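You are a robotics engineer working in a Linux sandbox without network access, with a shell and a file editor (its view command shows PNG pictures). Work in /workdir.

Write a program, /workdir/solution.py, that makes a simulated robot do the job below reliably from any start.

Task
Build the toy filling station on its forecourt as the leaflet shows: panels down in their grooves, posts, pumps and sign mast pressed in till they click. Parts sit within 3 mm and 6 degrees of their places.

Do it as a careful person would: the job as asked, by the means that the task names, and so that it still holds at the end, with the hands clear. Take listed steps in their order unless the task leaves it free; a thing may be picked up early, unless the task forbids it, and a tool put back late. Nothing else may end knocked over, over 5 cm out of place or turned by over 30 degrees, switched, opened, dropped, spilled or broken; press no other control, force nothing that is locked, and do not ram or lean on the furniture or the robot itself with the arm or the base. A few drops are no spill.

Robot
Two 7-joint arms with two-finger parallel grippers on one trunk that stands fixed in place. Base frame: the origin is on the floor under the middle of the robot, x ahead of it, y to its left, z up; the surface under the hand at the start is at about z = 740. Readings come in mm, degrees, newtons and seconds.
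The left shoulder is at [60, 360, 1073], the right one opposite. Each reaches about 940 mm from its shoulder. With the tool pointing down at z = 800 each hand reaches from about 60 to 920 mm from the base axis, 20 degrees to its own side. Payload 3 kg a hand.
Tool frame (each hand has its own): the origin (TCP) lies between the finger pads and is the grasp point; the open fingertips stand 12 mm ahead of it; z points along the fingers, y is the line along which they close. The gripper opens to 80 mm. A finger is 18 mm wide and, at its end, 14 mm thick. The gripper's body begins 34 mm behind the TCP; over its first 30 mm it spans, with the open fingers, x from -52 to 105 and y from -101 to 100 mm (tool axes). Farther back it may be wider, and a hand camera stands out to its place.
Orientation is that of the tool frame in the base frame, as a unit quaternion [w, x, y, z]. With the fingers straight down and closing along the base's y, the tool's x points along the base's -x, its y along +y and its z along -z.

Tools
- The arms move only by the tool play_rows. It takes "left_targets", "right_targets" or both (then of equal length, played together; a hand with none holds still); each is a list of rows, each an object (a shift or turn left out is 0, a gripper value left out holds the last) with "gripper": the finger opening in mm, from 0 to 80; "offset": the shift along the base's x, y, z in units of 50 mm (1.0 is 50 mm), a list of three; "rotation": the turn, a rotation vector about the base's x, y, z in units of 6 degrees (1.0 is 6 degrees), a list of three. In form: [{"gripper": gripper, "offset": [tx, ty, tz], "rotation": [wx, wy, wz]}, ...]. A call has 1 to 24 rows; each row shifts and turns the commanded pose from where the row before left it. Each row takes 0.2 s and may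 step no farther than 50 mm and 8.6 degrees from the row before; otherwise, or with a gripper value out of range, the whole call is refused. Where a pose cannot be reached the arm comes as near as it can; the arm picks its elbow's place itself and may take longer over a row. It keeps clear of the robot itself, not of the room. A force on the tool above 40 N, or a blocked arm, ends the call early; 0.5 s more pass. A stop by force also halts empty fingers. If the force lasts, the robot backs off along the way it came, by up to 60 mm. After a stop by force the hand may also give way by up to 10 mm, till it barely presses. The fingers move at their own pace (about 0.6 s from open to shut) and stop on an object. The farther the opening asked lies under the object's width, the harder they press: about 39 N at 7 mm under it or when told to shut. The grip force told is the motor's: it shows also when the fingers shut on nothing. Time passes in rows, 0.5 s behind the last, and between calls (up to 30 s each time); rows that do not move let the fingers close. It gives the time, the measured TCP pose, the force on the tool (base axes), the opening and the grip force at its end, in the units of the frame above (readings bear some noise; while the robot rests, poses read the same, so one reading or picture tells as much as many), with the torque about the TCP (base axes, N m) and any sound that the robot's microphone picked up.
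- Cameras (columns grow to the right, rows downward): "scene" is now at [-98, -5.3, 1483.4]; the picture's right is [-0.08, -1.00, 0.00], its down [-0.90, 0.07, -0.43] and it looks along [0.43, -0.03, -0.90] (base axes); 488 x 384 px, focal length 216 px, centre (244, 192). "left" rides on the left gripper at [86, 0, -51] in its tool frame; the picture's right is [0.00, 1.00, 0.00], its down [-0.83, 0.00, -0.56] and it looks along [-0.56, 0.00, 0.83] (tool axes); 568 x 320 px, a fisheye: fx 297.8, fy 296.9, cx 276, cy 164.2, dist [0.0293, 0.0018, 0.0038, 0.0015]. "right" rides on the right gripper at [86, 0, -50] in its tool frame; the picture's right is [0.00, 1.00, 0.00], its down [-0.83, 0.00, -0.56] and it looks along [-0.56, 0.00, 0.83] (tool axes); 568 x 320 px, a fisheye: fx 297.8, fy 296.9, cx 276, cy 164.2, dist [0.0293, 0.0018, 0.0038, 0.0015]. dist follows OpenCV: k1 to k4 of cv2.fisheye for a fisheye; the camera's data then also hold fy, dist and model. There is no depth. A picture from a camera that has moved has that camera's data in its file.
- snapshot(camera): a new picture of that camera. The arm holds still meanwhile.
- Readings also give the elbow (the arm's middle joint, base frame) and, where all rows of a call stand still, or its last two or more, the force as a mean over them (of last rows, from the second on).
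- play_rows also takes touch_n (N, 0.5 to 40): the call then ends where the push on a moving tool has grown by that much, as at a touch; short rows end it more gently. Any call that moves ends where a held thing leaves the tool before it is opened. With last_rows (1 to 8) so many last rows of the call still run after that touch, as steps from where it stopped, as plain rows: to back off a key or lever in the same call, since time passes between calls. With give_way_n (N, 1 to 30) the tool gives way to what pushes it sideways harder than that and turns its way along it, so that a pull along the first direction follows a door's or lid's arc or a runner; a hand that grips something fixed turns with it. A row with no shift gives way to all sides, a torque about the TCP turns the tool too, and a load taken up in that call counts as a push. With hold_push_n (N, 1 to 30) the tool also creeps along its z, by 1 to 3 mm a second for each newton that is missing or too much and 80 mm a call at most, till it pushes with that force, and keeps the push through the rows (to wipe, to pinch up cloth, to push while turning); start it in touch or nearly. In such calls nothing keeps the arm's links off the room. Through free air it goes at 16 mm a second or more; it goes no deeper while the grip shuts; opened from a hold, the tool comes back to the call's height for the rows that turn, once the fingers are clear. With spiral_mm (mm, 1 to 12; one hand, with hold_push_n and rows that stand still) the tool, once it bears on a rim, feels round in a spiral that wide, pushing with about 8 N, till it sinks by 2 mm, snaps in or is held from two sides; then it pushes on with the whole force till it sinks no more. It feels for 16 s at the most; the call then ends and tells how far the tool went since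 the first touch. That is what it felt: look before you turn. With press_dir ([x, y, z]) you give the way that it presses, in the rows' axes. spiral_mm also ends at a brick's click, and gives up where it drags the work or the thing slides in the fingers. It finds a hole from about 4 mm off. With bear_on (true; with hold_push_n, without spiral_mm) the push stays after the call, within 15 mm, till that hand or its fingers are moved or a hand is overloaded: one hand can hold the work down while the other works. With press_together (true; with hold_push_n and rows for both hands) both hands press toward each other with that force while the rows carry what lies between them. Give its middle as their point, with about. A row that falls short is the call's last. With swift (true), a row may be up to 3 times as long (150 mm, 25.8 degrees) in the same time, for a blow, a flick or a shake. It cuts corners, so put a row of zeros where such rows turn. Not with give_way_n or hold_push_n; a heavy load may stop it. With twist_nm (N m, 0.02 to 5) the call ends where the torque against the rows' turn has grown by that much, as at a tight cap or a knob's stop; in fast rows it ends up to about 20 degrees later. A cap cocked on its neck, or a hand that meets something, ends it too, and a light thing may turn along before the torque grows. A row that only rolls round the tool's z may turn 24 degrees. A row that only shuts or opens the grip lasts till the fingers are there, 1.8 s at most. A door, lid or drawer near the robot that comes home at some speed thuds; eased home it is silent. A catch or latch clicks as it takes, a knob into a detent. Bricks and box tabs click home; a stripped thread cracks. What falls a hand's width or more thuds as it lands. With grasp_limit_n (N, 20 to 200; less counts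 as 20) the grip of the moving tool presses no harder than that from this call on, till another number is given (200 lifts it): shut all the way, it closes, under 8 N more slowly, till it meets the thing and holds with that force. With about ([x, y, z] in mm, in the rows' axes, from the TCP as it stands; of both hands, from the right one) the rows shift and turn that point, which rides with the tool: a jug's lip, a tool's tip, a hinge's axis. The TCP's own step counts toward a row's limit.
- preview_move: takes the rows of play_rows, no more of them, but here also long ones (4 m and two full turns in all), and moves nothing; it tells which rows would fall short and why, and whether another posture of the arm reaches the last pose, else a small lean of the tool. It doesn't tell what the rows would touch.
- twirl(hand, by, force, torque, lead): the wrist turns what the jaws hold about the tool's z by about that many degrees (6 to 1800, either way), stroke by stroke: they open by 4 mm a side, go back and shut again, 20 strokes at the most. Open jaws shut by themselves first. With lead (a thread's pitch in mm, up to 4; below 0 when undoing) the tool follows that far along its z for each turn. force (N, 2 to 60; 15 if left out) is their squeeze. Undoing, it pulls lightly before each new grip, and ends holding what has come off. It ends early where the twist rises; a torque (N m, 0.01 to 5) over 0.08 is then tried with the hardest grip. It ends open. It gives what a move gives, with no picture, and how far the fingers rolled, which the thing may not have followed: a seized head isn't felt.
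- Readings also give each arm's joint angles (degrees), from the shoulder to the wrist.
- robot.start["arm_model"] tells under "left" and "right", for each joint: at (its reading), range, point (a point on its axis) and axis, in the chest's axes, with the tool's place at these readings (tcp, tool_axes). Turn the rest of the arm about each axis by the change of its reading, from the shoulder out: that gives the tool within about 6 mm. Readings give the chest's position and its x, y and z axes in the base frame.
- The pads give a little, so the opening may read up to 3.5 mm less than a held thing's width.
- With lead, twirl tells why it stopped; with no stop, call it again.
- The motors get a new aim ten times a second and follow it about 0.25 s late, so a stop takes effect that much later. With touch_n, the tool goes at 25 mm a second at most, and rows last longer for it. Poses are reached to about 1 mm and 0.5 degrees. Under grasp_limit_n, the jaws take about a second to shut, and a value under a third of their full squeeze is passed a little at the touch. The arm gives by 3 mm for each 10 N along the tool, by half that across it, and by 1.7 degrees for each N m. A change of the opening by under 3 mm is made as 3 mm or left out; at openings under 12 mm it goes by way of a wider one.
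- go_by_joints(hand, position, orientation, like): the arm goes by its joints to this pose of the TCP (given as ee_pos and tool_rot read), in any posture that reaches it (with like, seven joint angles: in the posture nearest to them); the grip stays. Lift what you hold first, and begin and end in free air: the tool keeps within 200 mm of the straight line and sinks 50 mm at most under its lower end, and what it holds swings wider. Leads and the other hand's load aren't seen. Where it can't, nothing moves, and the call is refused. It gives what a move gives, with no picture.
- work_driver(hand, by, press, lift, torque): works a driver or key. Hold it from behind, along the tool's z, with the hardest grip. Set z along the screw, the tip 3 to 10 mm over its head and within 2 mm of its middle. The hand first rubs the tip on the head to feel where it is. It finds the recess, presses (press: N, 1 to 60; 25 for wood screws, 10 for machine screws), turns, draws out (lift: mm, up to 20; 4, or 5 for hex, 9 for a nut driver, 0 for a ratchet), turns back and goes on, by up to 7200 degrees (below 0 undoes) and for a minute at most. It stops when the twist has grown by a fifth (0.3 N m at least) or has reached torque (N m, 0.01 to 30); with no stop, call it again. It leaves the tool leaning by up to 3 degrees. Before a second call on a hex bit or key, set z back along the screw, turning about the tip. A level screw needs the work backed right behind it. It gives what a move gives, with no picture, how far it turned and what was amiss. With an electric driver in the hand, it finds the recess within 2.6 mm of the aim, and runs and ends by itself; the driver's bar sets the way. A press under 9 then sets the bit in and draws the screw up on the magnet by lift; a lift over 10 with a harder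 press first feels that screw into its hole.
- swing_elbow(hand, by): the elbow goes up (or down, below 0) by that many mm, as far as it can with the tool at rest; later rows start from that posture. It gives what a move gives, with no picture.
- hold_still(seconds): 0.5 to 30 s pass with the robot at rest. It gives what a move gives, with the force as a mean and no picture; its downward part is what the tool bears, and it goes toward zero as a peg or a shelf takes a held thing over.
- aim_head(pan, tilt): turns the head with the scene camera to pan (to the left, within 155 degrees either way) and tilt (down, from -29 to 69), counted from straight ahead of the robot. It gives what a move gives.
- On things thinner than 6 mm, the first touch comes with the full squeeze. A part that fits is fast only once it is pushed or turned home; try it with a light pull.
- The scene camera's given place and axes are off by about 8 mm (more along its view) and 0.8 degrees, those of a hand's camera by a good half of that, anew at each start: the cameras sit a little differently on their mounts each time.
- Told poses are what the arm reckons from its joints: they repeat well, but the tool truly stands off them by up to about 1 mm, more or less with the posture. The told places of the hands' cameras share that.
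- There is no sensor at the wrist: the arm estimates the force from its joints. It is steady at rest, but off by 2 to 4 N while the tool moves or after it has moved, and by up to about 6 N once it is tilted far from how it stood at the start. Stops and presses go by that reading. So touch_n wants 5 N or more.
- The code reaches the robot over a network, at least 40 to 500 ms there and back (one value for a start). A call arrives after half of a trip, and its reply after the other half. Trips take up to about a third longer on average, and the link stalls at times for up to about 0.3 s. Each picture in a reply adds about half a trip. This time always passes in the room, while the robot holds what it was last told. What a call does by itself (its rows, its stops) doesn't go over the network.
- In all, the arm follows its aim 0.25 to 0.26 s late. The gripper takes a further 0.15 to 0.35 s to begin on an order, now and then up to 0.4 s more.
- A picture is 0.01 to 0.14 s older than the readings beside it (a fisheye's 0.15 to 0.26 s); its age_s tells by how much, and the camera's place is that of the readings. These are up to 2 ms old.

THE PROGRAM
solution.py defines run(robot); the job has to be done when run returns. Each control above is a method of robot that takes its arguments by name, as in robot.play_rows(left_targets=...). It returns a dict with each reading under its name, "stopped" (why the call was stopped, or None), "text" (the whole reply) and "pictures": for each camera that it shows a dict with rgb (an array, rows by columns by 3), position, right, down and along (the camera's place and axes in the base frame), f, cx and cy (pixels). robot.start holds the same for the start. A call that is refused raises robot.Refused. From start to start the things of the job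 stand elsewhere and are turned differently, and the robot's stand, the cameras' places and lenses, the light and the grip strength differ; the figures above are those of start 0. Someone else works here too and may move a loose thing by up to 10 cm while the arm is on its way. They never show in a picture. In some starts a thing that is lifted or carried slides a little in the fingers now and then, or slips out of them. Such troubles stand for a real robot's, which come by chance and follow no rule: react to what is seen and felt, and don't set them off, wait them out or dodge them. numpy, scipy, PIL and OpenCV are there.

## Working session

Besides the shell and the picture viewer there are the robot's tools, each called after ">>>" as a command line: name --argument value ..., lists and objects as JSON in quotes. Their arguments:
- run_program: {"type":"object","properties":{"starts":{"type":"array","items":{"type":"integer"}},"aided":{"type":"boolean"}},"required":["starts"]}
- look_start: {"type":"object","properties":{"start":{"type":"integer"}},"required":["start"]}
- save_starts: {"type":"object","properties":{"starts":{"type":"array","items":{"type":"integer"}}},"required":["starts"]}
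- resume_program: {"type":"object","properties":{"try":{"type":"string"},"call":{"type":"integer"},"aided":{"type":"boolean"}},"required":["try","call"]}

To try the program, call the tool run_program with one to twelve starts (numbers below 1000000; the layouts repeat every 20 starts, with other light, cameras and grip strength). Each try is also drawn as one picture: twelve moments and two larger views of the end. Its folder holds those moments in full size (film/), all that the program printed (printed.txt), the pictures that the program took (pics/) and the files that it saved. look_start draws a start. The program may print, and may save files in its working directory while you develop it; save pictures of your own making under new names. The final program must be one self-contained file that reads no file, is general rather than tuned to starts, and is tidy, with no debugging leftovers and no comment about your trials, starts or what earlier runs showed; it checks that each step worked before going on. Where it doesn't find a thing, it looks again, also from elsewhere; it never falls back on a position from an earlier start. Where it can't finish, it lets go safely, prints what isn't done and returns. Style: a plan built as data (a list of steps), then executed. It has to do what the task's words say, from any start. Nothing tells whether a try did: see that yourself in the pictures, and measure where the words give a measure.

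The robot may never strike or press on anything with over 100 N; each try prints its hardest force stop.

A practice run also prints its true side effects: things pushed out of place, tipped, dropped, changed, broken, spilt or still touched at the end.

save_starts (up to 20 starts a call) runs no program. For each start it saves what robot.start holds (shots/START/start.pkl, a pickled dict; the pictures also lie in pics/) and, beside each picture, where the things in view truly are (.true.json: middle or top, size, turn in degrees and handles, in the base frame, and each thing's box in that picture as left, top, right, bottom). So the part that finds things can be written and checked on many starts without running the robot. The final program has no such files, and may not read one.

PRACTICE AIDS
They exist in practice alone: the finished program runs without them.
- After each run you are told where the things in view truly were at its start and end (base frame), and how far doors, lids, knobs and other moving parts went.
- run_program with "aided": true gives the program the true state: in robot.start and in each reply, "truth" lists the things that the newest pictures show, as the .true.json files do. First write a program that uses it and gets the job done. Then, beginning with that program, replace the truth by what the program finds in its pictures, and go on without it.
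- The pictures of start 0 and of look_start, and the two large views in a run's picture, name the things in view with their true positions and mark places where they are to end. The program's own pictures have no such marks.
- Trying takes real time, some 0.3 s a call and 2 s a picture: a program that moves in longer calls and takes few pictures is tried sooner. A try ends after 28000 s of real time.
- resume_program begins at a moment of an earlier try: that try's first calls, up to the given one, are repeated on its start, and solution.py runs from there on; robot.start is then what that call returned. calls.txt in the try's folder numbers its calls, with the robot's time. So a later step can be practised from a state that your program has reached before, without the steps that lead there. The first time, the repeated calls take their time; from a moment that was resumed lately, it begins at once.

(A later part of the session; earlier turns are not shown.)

```bash
cd /workdir && cat src/h_route.py src/i_job.py
```

```text
# ---------------------------------------------------------------- choosing grips

HOVER = 55.0
CLEARINGS = [(x, y) for x in (210, 260, 310, 360) for y in (-45, 0, 45)] + [(x, -138) for x in (-60, 0, 60)] \
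    + [(-260, 40), (-340, 70), (-260, -45)]


class Hold:
    """An arm's grip on a part at some pose, with the cost of the posture and the grip."""

    def __init__(self, arm, grip, at, cost=0.0):
        self.arm, self.grip, self.at, self.cost = arm, grip, at, cost
        self.tool = at @ grip.pose
        self.crowding, self.opening = None, grip.opening


def holds(arm, grips, poses, failed=()):
    """The grips that the arm can reach from above, on a part at any of the poses."""
    found = [Hold(arm, g, at) for at in poses for g in grips if lean(at @ g.pose) < 42]
    if found:
        postures, before = arm.chain.solve([shift(z=20) @ h.tool @ shift(z=-HOVER) for h in found])
        for hold, cost in zip(found, (before + arm.chain.settle(np.array([h.tool for h in found]), postures)[1]) / 2):
            across = max(50 - arm.side * hold.tool[1, 3], 0)
            intruding = max(arm.side * (arm.forecourt - hold.tool)[1, 3] - 240, 0)
            hold.cost = cost + hold.grip.cost + norm((lean(hold.tool) / 20, across / 170, intruding / 15)) ** 2
    found = [hold for hold in found if hold.cost < 12]
    for hold, old in itertools.product(found, failed):
        distance, angle = apart(old.tool, hold.tool)
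        hold.cost += (distance < 15) * (1 + (old.arm is arm and angle < 25))
    return found


def crowding(site, part, hold):
    """The cost of how near the hand comes to things, on its way to the hold and away; inf if it hits."""
    if hold.crowding is not None:
        return hold.crowding
    hold.crowding, things = np.inf, site.things(part)
    itself = Body(part.shape, hold.at)
    near = [hold.tool @ shift(z=-back) for back in (0.5, 15, 35, HOVER)]
    stations = near + [shift(z=up) @ hold.tool for up in (12, 30)]
    for some in (stations[:1], stations):
        hands = [Body(HAND, tool) for tool in some]
        hand = min(clearance(hands, [*things, site.ground], 12.0), clearance(hands[:1], [itself], 12.0) + 3)
        if hand < 3:
            return np.inf
    fingers = []
    for spare, cost in ((14, 0.0), (7, 0.5)):
        opening = min(max(hold.grip.width + spare, 13), 80)
        wide = [Body(fingers_shape(round(opening)), tool) for tool in stations]
        shut = [Body(fingers_shape(round(hold.grip.width)), near[0])]
        least = min(clearance(wide + shut, things, 5.0), clearance(wide[:len(near)], [itself], 5.0) + 2)
        above = clearance(wide[:1], [site.ground], 2.7)
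        if min(least, above) > 0.7:
            fingers.append((cost + 0.4 * (5 - min(least, 5)) + 0.7 * (2.7 - above), opening))
    if fingers:
        cost, hold.opening = min(fingers)
        cost += 0.2 * (12 - hand) + 0.1 * (10 - clearance(hands, [site.backdrop], 10.0))
        eye = (shift(z=20) @ hold.tool @ hold.arm.camera)[:3, 3]
        seen = in_sight(apply(shift(z=PEG + 1) @ hold.at, part.shape.point[::4]), eye, things).mean()
        hold.crowding = cost + 6 * max(0.6 - seen, 0)
    return hold.crowding


def meeting(site, part, giver, taker):
    """The cost of passing the part from one hold to the other, and its pose for that."""
    pointing = {hold.arm: hold.grip.pose[:3, 2] for hold in (giver, taker)}
    if not -0.9 < pointing[site.left] @ pointing[site.right] < 0.6:
        return np.inf, None
    least = 15.0
    for one, two in ((giver, taker), (taker, giver)):
        fixed = [Body(HAND, one.grip.pose), Body(fingers_shape(round(one.grip.width)), one.grip.pose)]
        for back in (0, 25):
            tool = two.grip.pose @ shift(z=-back)
            moving = [Body(HAND, tool), Body(fingers_shape(round(two.grip.opening)), tool)]
            least = clearance(fixed, moving, least)
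            if least < 4:
                return np.inf, None
    up, left = -unit(pointing[site.left] + pointing[site.right]), unit(pointing[site.right] - pointing[site.left])
    upright = inv(pose(part.shape.middle, np.column_stack([np.cross(left, up), left, up])))
    poses, costs = [], []
    for (x, cost), swing, tilt in itertools.product(((170, 0.0), (60, 0.3)), (0, -30, 30), (0, -25, -45)):
        at = turn("z", swing) @ turn("y", tilt) @ upright
        at = shift(*apply(site.ground.pose, (x, -20, 0))[:2]) @ at
        lowest = min(Body(HAND, at @ hold.grip.pose).corners[:, 2].min() for hold in (giver, taker))
        poses.append(shift(z=site.ceiling - min(lowest, -part.shape.radius)) @ at)
        costs.append(cost)
    for hold in (giver, taker):
        costs = costs + hold.arm.chain.solve([at @ hold.grip.pose for at in poses])[1]
    return 3 + costs.min() + 0.15 * (15 - least), poses[costs.argmin()]


def ways_to_take(site, part, grips):
    """The holds on a part where it lies, or the one that a hand has on it."""
    holder = site.holder(part)
    if not holder:
        return [hold for arm in site.arms for hold in holds(arm, grips, [part.pose], site.failed)]
    hold = Hold(holder, holder.grip, part.pose)
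    hold.crowding = 0.0
    return [hold]


def ways_to_put(site, part, holder=None):
    """The holds on a part in its place. The hand that holds it keeps the grip that it has."""
    goals = [site.court.pose @ part.place @ twin for twin in part.twins]
    return [hold for arm in site.arms
            for hold in holds(arm, [arm.grip] if arm is holder else part.grips, goals, site.failed)]


def route(site, part):
    """The best way to get a part to its place from where it is, if there is one."""
    return best_way(site, part, ways_to_take(site, part, part.grips), ways_to_put(site, part, site.holder(part)))


def best_way(site, part, takes, puts):
    """The hold that takes a part, the one that puts it down, and its pose for a hand-over
    between them, or None where one hand does both. None if no two of the holds go together."""
    pairs = [(take.cost + put.cost + 3, take, put) for take in takes for put in puts if take.arm is not put.arm]
    pairs += [(take.cost + put.cost + apart(take.tool, put.tool)[1] / 200, take, put)
              for take in takes for put in puts if take.arm is put.arm and take.grip is put.grip]
    least, best, meetings = np.inf, None, 0
    for cost, take, put in sorted(pairs, key=lambda pair: pair[0]):
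        if cost >= least or (best and meetings > 60):
            break
        for hold in (take, put):
            cost += crowding(site, part, hold) if cost < least else 0
        at = None
        if cost < least and take.arm is not put.arm:
            extra, at = meeting(site, part, take, put)
            cost, meetings = cost + extra - 3, meetings + (at is not None)
        if cost < least:
            least, best = cost, (take, put, at)
    return best


def tightness(site, part, at):
    """The cost of how little room there is round a part at this pose, for the fingers and for the hand."""
    there, things = Body(part.shape, at), site.things(part)
    corners = np.vstack([thing.corners for thing in things])
    tall = corners[corners[:, 2] > there.middle[2] + 35]
    beside = clearance([Body(part.shape, shift(z=4) @ at)], things, 25.0)
    return (25 - beside) / 6 + (120 - norm((tall - there.middle)[:, :2], axis=1).min(initial=120)) / 15


def free_holds(site, part, candidates):
    """The holds that hit nothing, easiest first."""
    return (hold for hold in sorted(candidates, key=lambda hold: hold.cost) if crowding(site, part, hold) < np.inf)


def detour(site, part):
    """A way to a spot with room all round, if there is one: the hold that takes the part and the one that lays it.

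    A spot from which a route leads on to the part's place goes before any other.
    """
    takes = itertools.islice(free_holds(site, part, ways_to_take(site, part, part.grips + part.pinches)), 6)
    take = min(takes, key=lambda hold: hold.cost + hold.crowding, default=None)
    if not take:
        return None
    attitudes = [rest @ twin for rest in part.rests for twin in part.twins if lean(rest @ twin @ take.grip.pose) < 42]
    attitude = attitudes[0] if attitudes else pose(axes=(DOWN @ inv(take.grip.pose))[:3, :3])
    spots = [apply(site.ground.pose, (*spot, 0)) for spot in CLEARINGS]
    poses = [lay(part.shape, turn("z", yaw) @ attitude, spot, site.ground)
             for spot in spots if norm((spot - part.middle)[:2]) > 30 for yaw in range(0, 360, 30)]
    lays = [hold for hold in holds(take.arm, [take.grip], poses)
            if clearance([Body(part.shape, shift(z=7) @ hold.at)], site.things(part), 7.0) > 6]
    for hold in lays:
        hold.cost += tightness(site, part, hold.at) + norm((hold.tool - take.tool)[:3, 3]) / 200
    puts, tried, makeshift = ways_to_put(site, part), [], None
    for hold in free_holds(site, part, lays):
        spot = apply(hold.at, part.shape.middle)
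        if sum(norm(spot - earlier) < 20 for earlier in tried) < 3:
            tried.append(spot)
            takes = [h for arm in site.arms for h in holds(arm, part.grips, [hold.at])]
            if best_way(site, part, takes, puts):
                return take, hold
            if not makeshift and any(free_holds(site, part, takes)):
                makeshift = take, hold
    return makeshift


def dragging(site, part):
    """A way to draw a part into the open, if there is one: the hold of the shut fingertips on it, and the shift."""
    things, ways, tips = site.things(part), [], []
    snug, now = min(clearance([part], things), 0.5) - 0.7, tightness(site, part, part.pose)
    for yaw in range(0, 360, 15):
        for way in np.outer(range(10, 170, 10), turn("z", yaw)[:3, 0]):
            there = Body(part.shape, shift(*way) @ part.pose)
            if clearance([there], things, 1.0) < snug or not on_board(there.middle, site.ground):
                break
            ways.append((tightness(site, part, there.pose) + norm(way) / 150, way))
    top, pieces = part.corners[:, 2].max(), [apply(part.pose, piece) for piece in part.shape.pieces]
    spots = sorted((p.mean(0) for p in pieces if p[:, 2].max() > top - 2.5), key=lambda p: norm(p - part.middle))
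    for spot, yaw, (axis, angle) in itertools.product(
            spots[:2], range(0, 360, 20), (("x", 0), ("x", -20), ("x", 20), ("y", -25), ("y", 25))):
        tip = shift(*spot[:2], top + 1 + abs(angle) / 4) @ turn("z", yaw) @ turn(axis, angle) @ DOWN
        tips.append(Grip(inv(part.pose) @ tip @ shift(z=-12), 0.0))
    tips = list(itertools.islice(free_holds(site, part, ways_to_take(site, part, tips)), 25))
    for (cost, way), hold in itertools.product(sorted(ways, key=lambda way: way[0])[:40], tips):
        tools = [shift(*way * share) @ hold.tool for share in np.linspace(1, 0, 8)]
        hands = [Body(shape, tool) for tool in tools for shape in (HAND, fingers_shape(0))]
        if cost < now - 0.5 and all(clearance([body], things, 4.0) > 3 for body in hands):
            return hold, way
    return None


def in_the_way(site, part):
    """The nearest part that waits its turn and is tall enough to keep a hand off this one, if there is one."""
    near = {p: norm(p.middle - part.middle) for p in site.resting(part) if not p.placed}
    tall = [p for p in near if near[p] < 140 and p.corners[:, 2].max() > part.middle[2] + 35]
    return min(tall, key=near.get, default=None)


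def inward(site, arm):
    """The free shift that brings a held part from the table's front edge further in."""
    room = max(-60 - apply(inv(site.ground.pose), arm.part.middle)[1], 0)
    free = np.zeros(3)
    for way in np.outer(np.arange(20, room, 20), site.ground.pose[:3, 1]):
        if clearance(arm.bodies(shift(*way) @ arm.tool), site.things(), 15.0) < 12:
            break
        free = way
    return free


def vantage(site, arm, travel):
    """A pose from which the other hand's camera shows the held part from the side, all the way down."""
    watcher, part, things = site.other(arm), arm.part, site.things()
    work = [body for z in (-travel, 0, HOVER - travel) for body in arm.bodies(shift(z=z) @ arm.tool)]
    points, spot = apply(part.pose, part.shape.point[::3]), part.middle - (0, 0, 25)
    stands = [watcher.facing(spot, distance, -watcher.side * yaw, tilt)
              for distance in (240, 270, 300, 330) for yaw in range(30, 136, 15) for tilt in (-12, -26)]
    costs = watcher.chain.solve(stands)[1]
    for i, tool in enumerate(stands):
        eye = (tool @ watcher.camera)[:3, 3]
        seen = in_sight(points, eye, things + arm.bodies(arm.tool)[:2]).mean()
        costs[i] += 8 * (1 - seen) + 4 * (1 - abs(unit(eye - spot) @ arm.tool[:3, 1])) + norm(eye - spot) / 50
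    for i in np.argsort(costs)[:np.isfinite(costs).sum()]:
        hand, nearer = watcher.bodies(stands[i]), stands[i] @ shift(z=8)
        if clearance(hand, [*things, site.backdrop]) > 15 and clearance(hand, work, 40.0) > 35 \
                and watcher.would_reach([nearer, shift(z=travel) @ nearer, shift(z=travel - HOVER) @ nearer]):
            return stands[i]
    raise Trouble("the other hand finds no place to watch from")


# ---------------------------------------------------------------- doing the steps

# How a part is set off from its place, sideways and turned, at each attempt to make it enter.
NUDGES = [shift(y=aside) @ turn("z", yaw) for aside, yaw in (
    (0, 0), (0, 0), (0, -0.8), (0, 0.8), (0.6, 0), (-0.6, 0), (0.5, -0.8), (-0.5, 0.8), (-0.5, -0.8), (0.5, 0.8))]


def take(site, part, hold):
    """Picks the part up, unless a close look shows that it lies otherwise than was thought."""
    arm = hold.arm
    site.go(arm, hold.tool @ shift(z=-HOVER), hold.opening)
    site.notice(arm.look())
    if part.pose is None or not part.is_near(part.pose, hold.at, 5, 5):
        return
    fresh = Hold(arm, hold.grip, part.pose)
    if crowding(site, part, fresh) == np.inf:
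        return
    arm.follow([fresh.tool @ shift(z=-25)], pace=8.0, opening=fresh.opening)
    if arm.follow([fresh.tool], pace=5.0, touch_n=12) or not arm.shut_on(part, hold.grip):
        arm.open(fresh.opening)
        arm.follow([fresh.tool @ shift(z=-HOVER)], pace=10.0)
        raise Trouble("the fingers did not get hold of it")
    arm.grip = Grip(centred(inv(fresh.at) @ arm.tool, hold.grip.pose), hold.grip.width)
    arm.push((0, 0, 20), pace=5.0)
    arm.push((0, 0, 30), pace=15.0)
    arm.push(inward(site, arm), pace=20.0)


def centred(grip, planned):
    """A grip as it is once the pads have squared the part between them."""
    off = inv(planned) @ grip
    return planned @ shift(off[0, 3], 0, off[2, 3]) @ turn("y", rotvec(off)[1])


def let_go(arm, opening):
    """Opens the fingers and draws them off the part."""
    arm.open(opening)
    arm.push(-20 * arm.tool[:3, 2], pace=5.0)
    arm.push((20 - HOVER) * arm.tool[:3, 2], pace=12.0)


def lay_aside(site, part, first, last):
    """Lays the part down where a hand can take it afresh."""
    if not site.holder(part):
        take(site, part, first)
    if site.holder(part):
        arm = last.arm
        site.go(arm, shift(z=35) @ last.tool)
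        arm.push((0, 0, -40), touch_n=7)
        let_go(arm, last.opening)
        part.lose()


def set_down(site, arm):
    """Sets the held part down on the freest spot, by touch alone."""
    part = arm.part
    tools = [arm.raised(site.ground.pose @ shift(*spot) @ turn("z", 90) @ DOWN, site.ceiling) for spot in CLEARINGS]
    room = np.array([clearance(arm.bodies(shift(z=-125) @ tool), site.things()) for tool in tools])
    site.go(arm, tools[np.argmin(arm.chain.solve(tools)[1] - room / 4)])
    arm.push((0, 0, -170), pace=5.0, touch_n=7)
    let_go(arm, arm.grip.opening)
    part.lose()


def drag(site, part, hold, way):
    """Draws a part along the ground with the shut fingertips on it. It may stay behind anywhere on the way."""
    arm = hold.arm
    site.go(arm, shift(z=HOVER) @ hold.tool, 0)
    arm.follow([shift(z=5) @ hold.tool], pace=12.0)
    arm.push((0, 0, -25), pace=1.5, touch_n=5)
    arm.push((0, 0, -1.5), way, pace=1.6)
    arm.push((0, 0, HOVER), pace=12.0)
    part.pose = shift(*way / 2) @ part.pose
    part.lose()


def pass_on(site, part, giver, taker, at):
    """Passes the held part to the other hand, unless a look shows that it has slid."""
    old, new = giver.arm, taker.arm
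    site.go(old, at @ old.grip.pose)
    new.travel(at @ taker.grip.pose @ shift(z=-170), site.ceiling, taker.grip.opening)
    new.follow([part.pose @ taker.grip.pose @ shift(z=-45)], pace=20.0, rest=2)
    try:
        old.play([{}])
        view = new.look()
        view.screens += old.bodies(old.tool)[:2]
        if not site.refit_held(old, [view], loose=2.0):
            return
        seen = part.pose
        if new.follow([seen @ taker.grip.pose], pace=5.0, touch_n=10) or not new.shut_on(part, taker.grip):
            new.open(taker.grip.opening)
            raise Trouble("the other hand did not get hold of it")
        new.grip = Grip(centred(inv(seen) @ new.tool, taker.grip.pose), taker.grip.width)
        old.open(old.grip.opening)
    finally:
        empty = old if new.part else new
        empty.push(-30 * empty.tool[:3, 2], pace=10.0)
        empty.push(-100 * empty.tool[:3, 2], pace=25.0)
    new.play([{}])


def put(site, part, hold):
    """Brings the held part into its place while the other hand watches, and presses it home."""
    arm, place = hold.arm, inv(site.court.pose) @ hold.at

    def height():
        return (inv(site.court.pose @ place) @ part.pose)[2, 3]

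    site.go(arm, hold.at @ shift(z=part.lead + 25) @ arm.grip.pose)
    site.other(arm).travel(vantage(site, arm, part.lead + 25), site.ceiling, 80)
    for attempt, nudge in enumerate(NUDGES):
        if not site.refit_held(arm, site.look_twice(arm)):
            return
        clicks, aim = site.readings["clicks"], site.court.pose @ place @ nudge
        if not arm.follow([aim @ shift(z=part.lead + 3) @ arm.grip.pose], pace=4.0, touch_n=10):
            arm.home_in((0, 0, part.nose), apply(aim, (0, 0, part.nose)))
            arm.push((0, 0, part.lead - 5 - height()), touch_n=20)
            if height() > part.lead - 3 and part.clicks and attempt >= 1:
                arm.play([{}], hold_push_n=8, spiral_mm=2, press_dir=[0, 0, -1])
            if height() < part.lead - 3:
                arm.push((0, 0, 1.5 - height()), pace=4.0, touch_n=12)
        if site.readings["clicks"] > clicks:
            break
        if height() < 4:
            arm.press(32.0 if part.clicks else 6.0)
            break
        arm.push((0, 0, max(part.lead + 10 - height(), 10)), pace=4.0)
    else:
        raise Trouble("it would not go into its place")
    let_go(arm, hold.opening)
    part.pose = site.court.pose @ place
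    site.check_seat(part, site.look_twice(arm))
    if not part.placed:
        raise Trouble("it does not sit in its place")


def secure(site, near):
    """Presses posts, mast and pumps home again with the fingertips, if one was heard to pop out."""
    standing = [part for part in site.parts if part.placed and part.clicks]
    for part in sorted(standing, key=lambda part: norm(part.middle - near)):
        if site.readings["clicks"] >= len(standing):
            break
        tips = [Grip(shift(z=part.top + 14) @ turn("z", yaw) @ DOWN, 0.0) for yaw in range(0, 360, 30)]
        ways = [hold for arm in site.arms for hold in holds(arm, tips, [part.pose])
                if crowding(site, part, hold) < np.inf]
        if ways:
            hold = min(ways, key=lambda hold: hold.cost + hold.crowding)
            site.go(hold.arm, shift(z=10) @ hold.tool, 0)
            hold.arm.push((0, 0, -11))
            hold.arm.press(28.0)
            hold.arm.push((0, 0, 40), pace=15.0)
    if site.readings["clicks"] < len(standing):
        print("a click is missing, though the parts within reach were pressed again")
    site.readings["clicks"] = len(standing)


def advance(site, part, afresh):
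    """Takes the part one stage further: into a hand, into the other hand, into its place or into the open."""
    held, way = site.holder(part), None
    try:
        if not afresh and (way := route(site, part)):
            if not held:
                take(site, part, way[0])
            elif way[2] is not None:
                pass_on(site, part, *way)
            else:
                put(site, part, way[1])
        elif way := detour(site, part):
            lay_aside(site, part, *way)
        elif held:
            set_down(site, held)
        elif way := dragging(site, part):
            drag(site, part, *way)
        elif (other := in_the_way(site, part)) and (way := detour(site, other)):
            lay_aside(site, other, *way)
        else:
            raise Trouble("no way was found to move it")
    except Trouble:
        site.failed += [hold for hold in way or () if isinstance(hold, Hold)]
        raise


def do_step(site, part):
    """Gets one part into its place, taking up the work again after a mishap. Tells whether it is there."""
    setbacks = 0
    for _ in range(30):
        try:
            if not site.holder(part):
                site.search([p for p in site.parts if p is part or p.last is not None])
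            if part.placed:
                secure(site, part.middle)
                return True
            if part.pose is None or setbacks > 6:
                break
            moving = next((arm.part for arm in site.arms if arm.part), part)
            advance(site, moving, afresh=setbacks in (3, 5) or moving is not part)
            setbacks = 0
        except Trouble as trouble:
            print(f"{part.name}: {trouble}")
            setbacks += 1
            if part in site.resting() and not part.placed:
                part.lose()
    return False


def clear_away(site):
    """Lays down what a hand still holds and takes both hands clear."""
    come_what_may = contextlib.suppress(Trouble, site.robot.Refused)
    for arm in site.arms:
        with come_what_may:
            if arm.part:
                advance(site, arm.part, afresh=True)
        with come_what_may:
            if arm.part:
                set_down(site, arm)
    for arm in site.arms:
        with come_what_may:
            site.park(arm)


def run(robot):
    plan = leaflet()
    site = Site(robot, plan)
    try:
        site.survey()
        for _ in range(3):
            if not all(do_step(site, part) for part in plan):
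                break
            site.review()
            if all(part.placed for part in plan):
                break
    except (Trouble, robot.Refused) as trouble:
        print(trouble)
    clear_away(site)
    undone = [part.name for part in plan if not part.placed]
    print("Not done: " + ", ".join(undone) if undone else "The filling station is built.")
```

```bash
cd /workdir && cat src/c_fit.py src/f_arm.py
```

```text
# ---------------------------------------------------------------- fitting shapes to pictures

def tone(rgb, colour):
    """How well pixels show a colour, from 0 to 1."""
    r, g, b = np.moveaxis(rgb, -1, 0)
    top = np.maximum(np.maximum(r, g), b) + 12.0
    if colour == "red":
        value = (r - np.maximum(g, b) - 0.6 * np.maximum(g - b, 0)) / top / 0.36
    elif colour == "green":
        value = (g - np.maximum(r, b)) / top / 0.22
    elif colour == "yellow":
        value = np.minimum(g - b, r - b) / top / 0.3
    elif colour == "blue":
        value = ((b - r) / top - 0.5) / 0.2
    else:
        value = 1.4 - (top - 12.0 - np.minimum(np.minimum(r, g), b)) / top / 0.3
    return np.clip(value, 0.0, 1.0)


class View:
    """One picture with its camera. mount is the camera's true pose in its told one."""

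    def __init__(self, picture, mount=np.eye(4)):
        self.rgb = cv2.GaussianBlur(picture["rgb"].astype(np.float32), (0, 0), 0.6)
        u, _, v = np.linalg.svd(np.column_stack([picture[k] for k in ("right", "down", "along")]))
        self.told = pose(picture["position"], u @ v)
        self.pose = self.told @ mount
        self.focal = np.array([picture["f"], picture.get("fy", picture["f"])])
        self.centre = np.array([picture["cx"], picture["cy"]]) - 0.5
        self.bend = picture.get("dist")
        self.screens = []

    def project(self, points):
        local = (points - self.pose[:3, 3]) @ self.pose[:3, :3]
        if self.bend is None:
            return local[..., :2] / np.maximum(local[..., 2:], 1.0) * self.focal + self.centre
        off = norm(local[..., :2], axis=-1) + 1e-9
        angle = np.arctan2(off, local[..., 2])
        bent = angle * np.polyval([*self.bend[::-1], 1.0], angle ** 2)
        return local[..., :2] * (bent / off)[..., None] * self.focal + self.centre

    def on_level(self, pixel, height):
        """The point at this height that a pixel shows."""
        flat = (pixel - self.centre) / self.focal
        angle = np.arctan(norm(flat)) if self.bend is None else norm(flat)
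        for _ in range(0 if self.bend is None else 4):
            angle = norm(flat) / np.polyval([*self.bend[::-1], 1.0], angle ** 2)
        ray = self.pose[:3, :3] @ [*unit(flat) * np.sin(angle), np.cos(angle)]
        return self.pose[:3, 3] + ray * (height - self.pose[2, 3]) / min(ray[2], -0.05)

    def inside(self, pixels, border=3):
        limit = np.array(self.rgb.shape[1::-1]) - 1 - border
        return np.all((pixels > border) & (pixels < limit), axis=-1)

    def sample(self, pixels):
        pixels = pixels.astype(np.float32)
        return cv2.remap(self.rgb, pixels[..., 0], pixels[..., 1], cv2.INTER_CUBIC,
                         borderMode=cv2.BORDER_REPLICATE)

    def open_to(self, points, bodies):
        """Tells which points lie in the picture with none of the bodies before them."""
        seen = self.inside(self.project(points))
        seen[seen] = in_sight(points[seen], self.pose[:3, 3], bodies)
        return seen

    def shows(self, body, others):
        """Tells whether most of a body is in the picture, and near enough to be made out."""
        points = apply(body.pose, body.shape.skin)
        seen = self.open_to(points + (0, 0, 1), [*self.screens, *others])
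        return norm(body.middle - self.pose[:3, 3]) < 380 and seen.mean() > 0.7


class Body:
    """A shape at a pose."""

    def __init__(self, shape, at):
        self.shape, self.pose = shape, at

    @property
    def middle(self):
        return apply(self.pose, self.shape.middle)

    @property
    def corners(self):
        return apply(self.pose, self.shape.corners)


def in_sight(points, eye, bodies):
    """Tells which points have none of the bodies between them and the eye."""
    seen = np.ones(len(points), bool)
    for body in bodies:
        if seen.any():
            back = inv(body.pose)
            seen[seen] = ~body.shape.hides(apply(back, points[seen]), apply(back, eye))
    return seen


def clearance(bodies, others, enough=30.0):
    """The least distance between two sets of bodies, as far as it is under enough."""
    least = enough
    for one, two in itertools.product(bodies, others):
        for a, b in ((one, two), (two, one)):
            if norm(a.middle - b.middle) < a.shape.radius + b.shape.radius + least:
                points = apply(inv(b.pose) @ a.pose, a.shape.skin)
                near = (points > b.shape.corners.min(0) - least) & (points < b.shape.corners.max(0) + least)
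                least = b.shape.distance(points[near.all(1)]).min(initial=least)
    return least


def visible_edges(view, body, bodies):
    """Points on the body's edges that the view shows, in the body's frame."""
    s = body.shape
    sight = unit(apply(inv(body.pose), view.pose[:3, 3]) - s.point)
    one, two = (s.first * sight).sum(1), (s.second * sight).sum(1)
    flat = s.rounded < 0
    outline = ~flat & ((one > 0) != (two > 0))
    crease = (s.rounded == 0) & (one > 0.15) & (two > 0.15)
    outward = unit(np.cross(s.tangent, sight))
    side = np.where(flat[:, None], s.second, s.first + s.second)
    outward *= np.sign((outward * side).sum(1))[:, None]
    point = s.point + np.maximum(s.rounded, 0)[:, None] * (outward - s.first - s.second)
    end_on = np.abs((s.tangent * sight).sum(1)) > 0.93
    index = np.flatnonzero((outline | crease | (flat & (one > 0.25))) & ~end_on)
    probe = point + np.where(flat[:, None], 0.3 * s.first + 0.7 * s.second, 0.6 * outward + 0.3 * sight)
    probe += np.maximum(s.rounded, 0)[:, None] * outward * 0.5
    index = index[view.open_to(apply(body.pose, probe[index]), bodies)]
    pixel, along, beyond = (view.project(apply(body.pose, (point + 0.5 * way)[index]))
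                            for way in (0, s.tangent, outward))
    across = unit(along - pixel)[:, ::-1] * (1, -1)
    across *= np.sign((across * (beyond - pixel)).sum(1))[:, None]
    return dict(point=point[index], pixel=pixel, across=across, line=s.line[index],
                span=2 * s.spacing * norm(along - pixel, axis=1),
                colour=np.where(crease[index], "crease", s.colour[index]))


def find_edges(view, body, bodies, reach):
    """Looks for each visible edge point within reach pixels, across the edge."""
    edges = visible_edges(view, body, [*view.screens, *bodies])
    pixel, across = edges["pixel"], edges["across"]
    if not len(pixel):
        return None
    along = across[:, ::-1] * (1, -1)
    steps = np.arange(-reach - 2.5, reach + 2.6, 0.5)
    track = pixel[:, None] + steps[:, None] * across[:, None]
    profile = sum(view.sample(track + k * along[:, None]) for k in (-1, 0, 1)) / 3
    inner, outer = profile[:, :-8], profile[:, 8:]
    change = profile[:, 5:-3] - profile[:, 3:-5]
    steps = steps[4:-4]
    strength = norm(change, axis=2)
    gate = np.ones_like(strength)
    for colour in set(edges["colour"]):
        rows = edges["colour"] == colour
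        contrast = (outer[rows] - inner[rows]).sum(2) / ((outer[rows] + inner[rows]).sum(2) + 40)
        if colour == "dark":
            gate[rows] = np.clip(contrast * 6, 0, 1) * (change[rows].sum(2) > 0)
        elif colour == "light":
            gate[rows] = np.clip(-contrast * 12, 0, 1) * (change[rows].sum(2) < 0)
        elif colour not in ("crease", "grey"):
            gate[rows] = np.clip(1.5 * (tone(inner[rows], colour) - tone(outer[rows], colour)), 0, 1)
    middle = strength[:, 1:-1]
    peak = (middle >= strength[:, :-2]) & (middle > strength[:, 2:]) & (gate[:, 1:-1] > 0.2)
    score = peak * np.sqrt(middle) * gate[:, 1:-1] * np.exp(-(steps[1:-1] / reach) ** 2)
    rows, best = np.arange(len(score)), score.argmax(1) + 1
    before, top, after = (strength[rows, best + k] for k in (-1, 0, 1))
    offset = steps[best] + 0.25 * (before - after) / np.minimum(before - 2 * top + after, -1e-6)
    found = (score.max(1) > 0) & (top > 7)
    offset = np.where(found, offset, 0.0)
    share = 1 / np.bincount(edges["line"])[edges["line"]] + edges["span"] / 30
    quality = found * np.clip(top / 25, 0, 1) * np.where(edges["colour"] == "crease", 0.5, 1.0)
    edges.update(pixel=pixel + offset[:, None] * across, offset=offset, found=found,
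                 weight=quality * np.minimum(share, 1.0))
    return edges


class Freedom:
    """Lets bodies or views move together in a fit, by about sigma along and about a frame's axes.

    Without a frame each one moves in its own. shift is how far the fit has moved them.
    """

    def __init__(self, things, sigma, frame=None):
        self.things, self.sigma, self.shift = things, np.array(sigma, float), np.zeros(6)
        self.frames = {} if frame is None else {thing: inv(thing.pose) @ frame for thing in things}

    def move(self, step):
        self.shift += step
        for thing in self.things:
            frame = self.frames.get(thing, np.eye(4))
            thing.pose = thing.pose @ frame @ twist(step) @ inv(frame)

    def effect(self, thing, points, slope):
        frame = thing.pose @ self.frames.get(thing, np.eye(4))
        arm, push = apply(inv(frame), points), slope @ frame[:3, :3]
        return np.hstack([push, np.radians(np.cross(arm, push))])


def fit(views, bodies, freedoms, reaches=(6, 3, 2), others=()):
    """Moves what is free until the bodies' edges lie on those in the pictures.

    Gives each body's agreement.
    """
    everything = [*bodies, *others]
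    prior = np.concatenate([np.maximum(f.sigma, 1e-4) for f in freedoms]) ** -2.0
    for reach in reaches:
        matches = [(v, b, find_edges(v, b, everything, reach)) for v in views for b in bodies]
        matches = [m for m in matches if m[2]]
        for scale in np.array([0.8, 0.5, 0.3, 0.25]) * reach:
            moved = np.concatenate([f.shift for f in freedoms])
            matrix, vector = np.diag(prior), -prior * moved
            for view, body, e in matches:
                points = apply(body.pose, e["point"])
                pixel = view.project(points)
                e["miss"] = ((e["pixel"] - pixel) * e["across"]).sum(1)
                slope = np.stack([((view.project(points + 0.1 * d) - pixel) * e["across"]).sum(1) / 0.1
                                  for d in np.eye(3)], axis=1)
                J = np.zeros((len(points), len(prior)))
                for i, f in enumerate(freedoms):
                    if body in f.things:
                        J[:, 6 * i:6 * i + 6] += f.effect(body, points, slope)
                    if view in f.things:
                        J[:, 6 * i:6 * i + 6] -= f.effect(view, points, slope)
                weight = e["weight"] / (1 + (e["miss"] / scale) ** 2) ** 2 / (0.15 * reach) ** 2
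                matrix += J.T @ (J * weight[:, None])
                vector += J.T @ (e["miss"] * weight)
            for f, step in zip(freedoms, np.linalg.solve(matrix, vector).reshape(-1, 6)):
                f.move(step)
    return [agreement([e for _, b, e in matches if b is body]) for body in bodies]


def agreement(matches):
    """How well the edges that should show lie on edges in the pictures, from 0 to 1, and their number.

    A short edge counts nearly as much as a long one, since only the ends show a lengthwise shift.
    """
    near = np.concatenate([[], *(e["found"] * np.exp(-e["miss"] ** 2 / 1.5) for e in matches)])
    weight = np.concatenate([[], *((e["colour"] != "crease") / np.bincount(e["line"])[e["line"]] ** 0.8
                                   for e in matches)])
    return near @ weight / max(weight.sum(), 1e-6), np.count_nonzero(weight)


def best_fit(views, body, starts, sigma, reaches, others=(), frame=None):
    """Fits the body from several starting poses, leaves it at the best and gives that one's agreement."""
    tries = []
    for body.pose in starts:
        share, count = fit(views, [body], [Freedom([body], sigma, frame)], reaches, others)[0]
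        tries.append((share * count / (count + 8), body.pose))
    share, body.pose = max(tries, key=lambda t: t[0])
    return share


# ---------------------------------------------------------------- the arms

class Trouble(Exception):
    """A step did not go as it should."""


class Chain:
    """An arm's joints, from the model that the robot gives."""

    EASY = np.array([20.0, 5.0, 10.0, 125.0, 0.0, 55.0, -45.0])
    LOOSE = np.array([150.0, 150.0, 45.0, 120.0, 150.0, 150.0, 500.0])

    def __init__(self, model, chest):
        self.at = np.array(model["at"])
        self.low, self.high = np.array(model["range"]).T
        self.low[3] = max(self.low[3], 35.0)
        self.elbow_room = (-400.0, 400.0)
        self.points = apply(chest, model["point"])
        self.axes = unit(np.array(model["axis"]) @ chest[:3, :3].T)
        self.tool = chest @ pose(model["tcp"], Rotation.from_matrix(np.transpose(model["tool_axes"])).as_matrix())

    def forward(self, angles):
        """Tool poses, and the joints' points and axes, for rows of joint angles."""
        T, points, axes = np.tile(np.eye(4), (len(angles), 1, 1)), [], []
        for j, change in enumerate(np.radians(angles - self.at).T):
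            points.append(T[:, :3, :3] @ self.points[j] + T[:, :3, 3])
            axes.append(T[:, :3, :3] @ self.axes[j])
            link = np.tile(np.eye(4), (len(angles), 1, 1))
            link[:, :3, :3] = Rotation.from_rotvec(np.outer(change, self.axes[j])).as_matrix()
            link[:, :3, 3] = self.points[j] - link[:, :3, :3] @ self.points[j]
            T = T @ link
        return T @ self.tool, np.stack(points, 1), np.stack(axes, 1)

    def errors(self, targets, angles):
        """How far postures miss their poses, and how awkward they are; each with its slopes."""
        tools, points, axes = self.forward(angles)
        askew = Rotation.from_matrix(targets[:, :3, :3] @ tools[:, :3, :3].transpose(0, 2, 1))
        miss = np.hstack([(targets - tools)[:, :3, 3] / 300, askew.as_rotvec()])
        motion = np.concatenate([np.cross(axes, tools[:, None, :3, 3] - points) / 300, axes], 2)
        near = np.maximum(angles - self.high + 25, 0) + np.minimum(angles - self.low - 25, 0)
        out = points[:, 3, 1:2] - np.clip(points[:, 3, 1:2], *self.elbow_room)
        swing = np.cross(axes, points[:, 3:4] - points)[..., 1] * (np.arange(7) < 3) * (out != 0)
        strain = np.hstack([(angles - self.EASY) / self.LOOSE + near / 12, out / 20])
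        stiffness = np.eye(7) * np.degrees(1 / self.LOOSE + (near != 0) / 12)[..., None]
        return miss, motion, strain, np.concatenate([stiffness, swing[..., None] / 20], 2)

    def settle(self, targets, angles):
        """Joint angles near the given ones that reach the poses, and their cost; inf if none do."""
        for share in np.r_[np.full(30, 0.4), np.zeros(5)]:
            miss, motion, strain, slopes = self.errors(targets, angles)
            J, wish = np.concatenate([300 * motion, slopes], 2), np.hstack([300 * miss, -share * strain])
            step = np.degrees(np.linalg.solve(J @ J.transpose(0, 2, 1), J @ wish[..., None])[..., 0])
            step /= np.maximum(np.abs(step).max(1, keepdims=True) / 25, 1)
            angles = np.clip(angles + step, self.low, self.high)
        return angles, np.where(norm(miss, axis=1) < 0.004, (strain ** 2).sum(1), np.inf)

    def track(self, way, angles):
        """The cost of each posture that the arm takes when rows lead it through the poses."""
        costs = []
        for start, end in itertools.pairwise(way):
            for share in (*np.linspace(0.1, 1, 10), 1):
                miss, motion, strain, _ = self.errors(between(start, end, share)[None], angles[None])
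                angles = np.clip(angles + np.degrees(miss[0] @ np.linalg.pinv(motion[0])), self.low, self.high)
            costs.append((strain ** 2).sum() if norm(miss) < 0.02 else np.inf)
        return costs

    def solve(self, targets):
        """The easiest posture for each pose, and its cost."""
        seeds = np.repeat([self.EASY + np.eye(7)[6] * wrist for wrist in (-90, 90)], len(targets), axis=0)
        angles, cost = self.settle(np.array([*targets, *targets]), seeds)
        best = cost.reshape(2, -1).argmin(0) * len(targets) + np.arange(len(targets))
        return angles[best], cost[best]


HAND = hand_shape()


class Arm:
    """One arm with its gripper and camera, and the part that it holds."""

    def __init__(self, name, robot, readings):
        self.name, self.robot, self.readings = name, robot, readings
        self.side = 1 if name == "left" else -1
        chest = pose(readings["chest position"], np.transpose(readings["chest axes"]))
        self.chain = Chain(robot.start["arm_model"][name], chest)
        self.camera = inv(self.tool) @ View(robot.start["pictures"][name]).told
        self.mount, self.forecourt = np.eye(4), None
        self.part = self.grip = None

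    def read(self, key):
        return np.array(self.readings[f"{self.name}_{key}"], float)

    @property
    def tool(self):
        return pose(self.read("ee_pos"), Rotation.from_quat(np.roll(self.read("tool_rot"), -1)).as_matrix())

    @property
    def gap(self):
        return float(self.read("finger_gap"))

    def bodies(self, tool):
        """The hand, the fingers and what they hold, with the tool at this pose."""
        held = [Body(self.part.shape, tool @ inv(self.grip.pose))] if self.part else []
        return [Body(HAND, tool), Body(fingers_shape(round(self.gap)), tool), *held]

    def has_room(self, at):
        """Tells whether the held part can lie at this pose without reaching into the hand."""
        return clearance([Body(self.part.shape, at)], [Body(HAND, self.tool)], 1.0) > 0

    def is_at(self, target, distance=3.0, angle=2.0):
        return all(np.less(apart(self.tool, target), (distance, angle)))

    def take_in(self, reply):
        """Notes a reply's readings and whether the part is still held. Gives why the call stopped."""
        self.readings.update(reply)
        heard = str(reply.get("heard"))
        self.readings["clicks"] += heard.count("snap") - heard.count("pop")
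        if self.part:
            self.part.pose = self.tool @ inv(self.grip.pose)
            if self.gap < max(self.grip.width - 4.5, 1.0):
                part, self.part = self.part, None
                part.lose()
                raise Trouble("it slipped out of the fingers")
        return reply["stopped"]

    def play(self, rows, **options):
        for first in range(0, len(rows), 24):
            stopped = self.take_in(self.robot.play_rows(**{f"{self.name}_targets": rows[first:first + 24]}, **options))
            if stopped:
                return stopped
        return None

    def rows(self, way, pace, turning):
        rows = []
        for start, end in zip([self.tool, *way], way):
            distance, angle = apart(start, end)
            count = int(max(distance / pace, angle / turning)) + 1
            rows += count * [{"offset": ((end - start)[:3, 3] / count / 50).tolist(),
                              "rotation": (rotvec(end @ inv(start)) / count / 6).tolist()}]
        return rows

    def would_reach(self, way):
        reply = self.robot.preview_move(**{f"{self.name}_targets": self.rows(way, np.inf, np.inf)})
        return "fall short" not in reply["text"]

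    def follow(self, way, pace=45.0, rest=0, opening=None, **options):
        """Moves through the poses, at pace mm a row, and then stands still for rest rows."""
        rows = self.rows(way, pace, 8.0) + rest * [{}]
        if opening is not None:
            rows[0] = {**rows[0], "gripper": float(opening)}
        return self.play(rows, **options)

    def push(self, *shifts, pace=2.0, **options):
        """Shifts the arm's aim by these vectors in turn, whatever holds the tool back."""
        counts = [int(norm(way) / pace) + 1 for way in shifts]
        return self.play([{"offset": (np.asarray(way) / count / 50).tolist()}
                          for way, count in zip(shifts, counts) for _ in range(count)], **options)

    def home_in(self, point, spot):
        """Brings a point of the held part right over a spot.

        The arm does not follow very small steps, so each correction goes by way of a larger one.
        """
        aside = np.array([2.0, 2.0, 0.0])
        for _ in range(10):
            miss = (spot - apply(self.part.pose, point)) * (1, 1, 0)
            if norm(miss) < 0.27:
                break
            self.push(aside, 0.6 * miss - aside, pace=5.0)

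    def open(self, opening):
        self.part = None
        self.play([{"gripper": float(opening)}])

    def shut_on(self, part, grip):
        self.play([{"gripper": 0.0}])
        self.play([{}])
        if not max(grip.width - 4.5, 1.0) <= self.gap <= grip.width + 2.5:
            return False
        self.part, self.grip = part, grip
        return True

    def look(self):
        view = View(self.robot.snapshot(camera=self.name)["pictures"][self.name], self.mount)
        view.tool = view.told @ inv(self.camera)
        view.screens = [Body(fingers_shape(round(self.gap)), view.tool)]
        return view

    def facing(self, spot, distance, yaw, tilt):
        """The tool's pose at which the camera has the spot in the middle of its picture."""
        tool = turn("z", yaw) @ turn("y", tilt) @ DOWN
        camera = tool @ self.camera
        return shift(*(spot - distance * camera[:3, 2] - camera[:3, 3])) @ tool

    def raised(self, tool, ceiling):
        """The pose, lifted if need be till the hand and its load are above the ceiling."""
        return shift(z=max(ceiling - min(b.corners[:, 2].min() for b in self.bodies(tool)), 0)) @ tool

    def travel(self, target, ceiling, opening=None):
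        """Goes to a pose: up till all is above the ceiling, across, and down."""
        (posture,), (cost,) = self.chain.solve([target])
        if cost == np.inf:
            raise Trouble(f"the {self.name} arm can't reach there")
        if not self.is_at(target, 15.0, 10.0):
            start, angles, shares = self.tool, self.read("joint angles"), np.linspace(0, 1, 7)
            turns = self.chain.forward(angles + np.outer(shares[1:-1], posture - angles))[0]
            way = [self.raised(pose(between(start, target, share)[:3, 3], T[:3, :3]), ceiling)
                   for share, T in zip(shares, [start, *turns, target])]
            costs = self.chain.track([start, *way, target], angles)
            easy = costs[-1] < cost + 1.5 and max(costs) < max(costs[0], cost) + 2.5
            if not easy:
                self.follow([self.raised(start, ceiling + 50)])
            if easy or not self.go_by_joints(self.raised(target, ceiling + 50), posture):
                self.follow([way[0], *way])
            if self.readings["stopped"]:
                raise Trouble(f"the {self.name} arm was stopped on its way")
        if self.follow([target], pace=20.0, rest=2, opening=opening) or not self.is_at(target):
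            raise Trouble(f"the {self.name} arm did not get there")

    def press(self, force):
        """Presses down till it clicks or the force is reached, and eases off. Tells whether it clicked."""
        start, aim, clicks = self.tool[2, 3], 0.0, self.readings["clicks"]
        for step in (min(force / 2, 7.0), *[2.0] * 6):
            aim -= step
            if self.push((0, 0, -step)):
                break
            if self.readings["clicks"] > clicks or self.read("ft_force")[2] > force - 2.5:
                break
        if not self.readings["stopped"]:
            self.push((0, 0, self.tool[2, 3] - start - aim - 0.5))
        return self.readings["clicks"] > clicks

    def go_by_joints(self, target, posture):
        """Tells whether the robot took the order."""
        orientation = np.roll(Rotation.from_matrix(target[:3, :3]).as_quat(), 1)
        with contextlib.suppress(self.robot.Refused):
            self.take_in(self.robot.go_by_joints(hand=self.name, position=target[:3, 3].tolist(),
                                                 orientation=orientation.tolist(), like=posture.tolist()))
            return True
        return False
```

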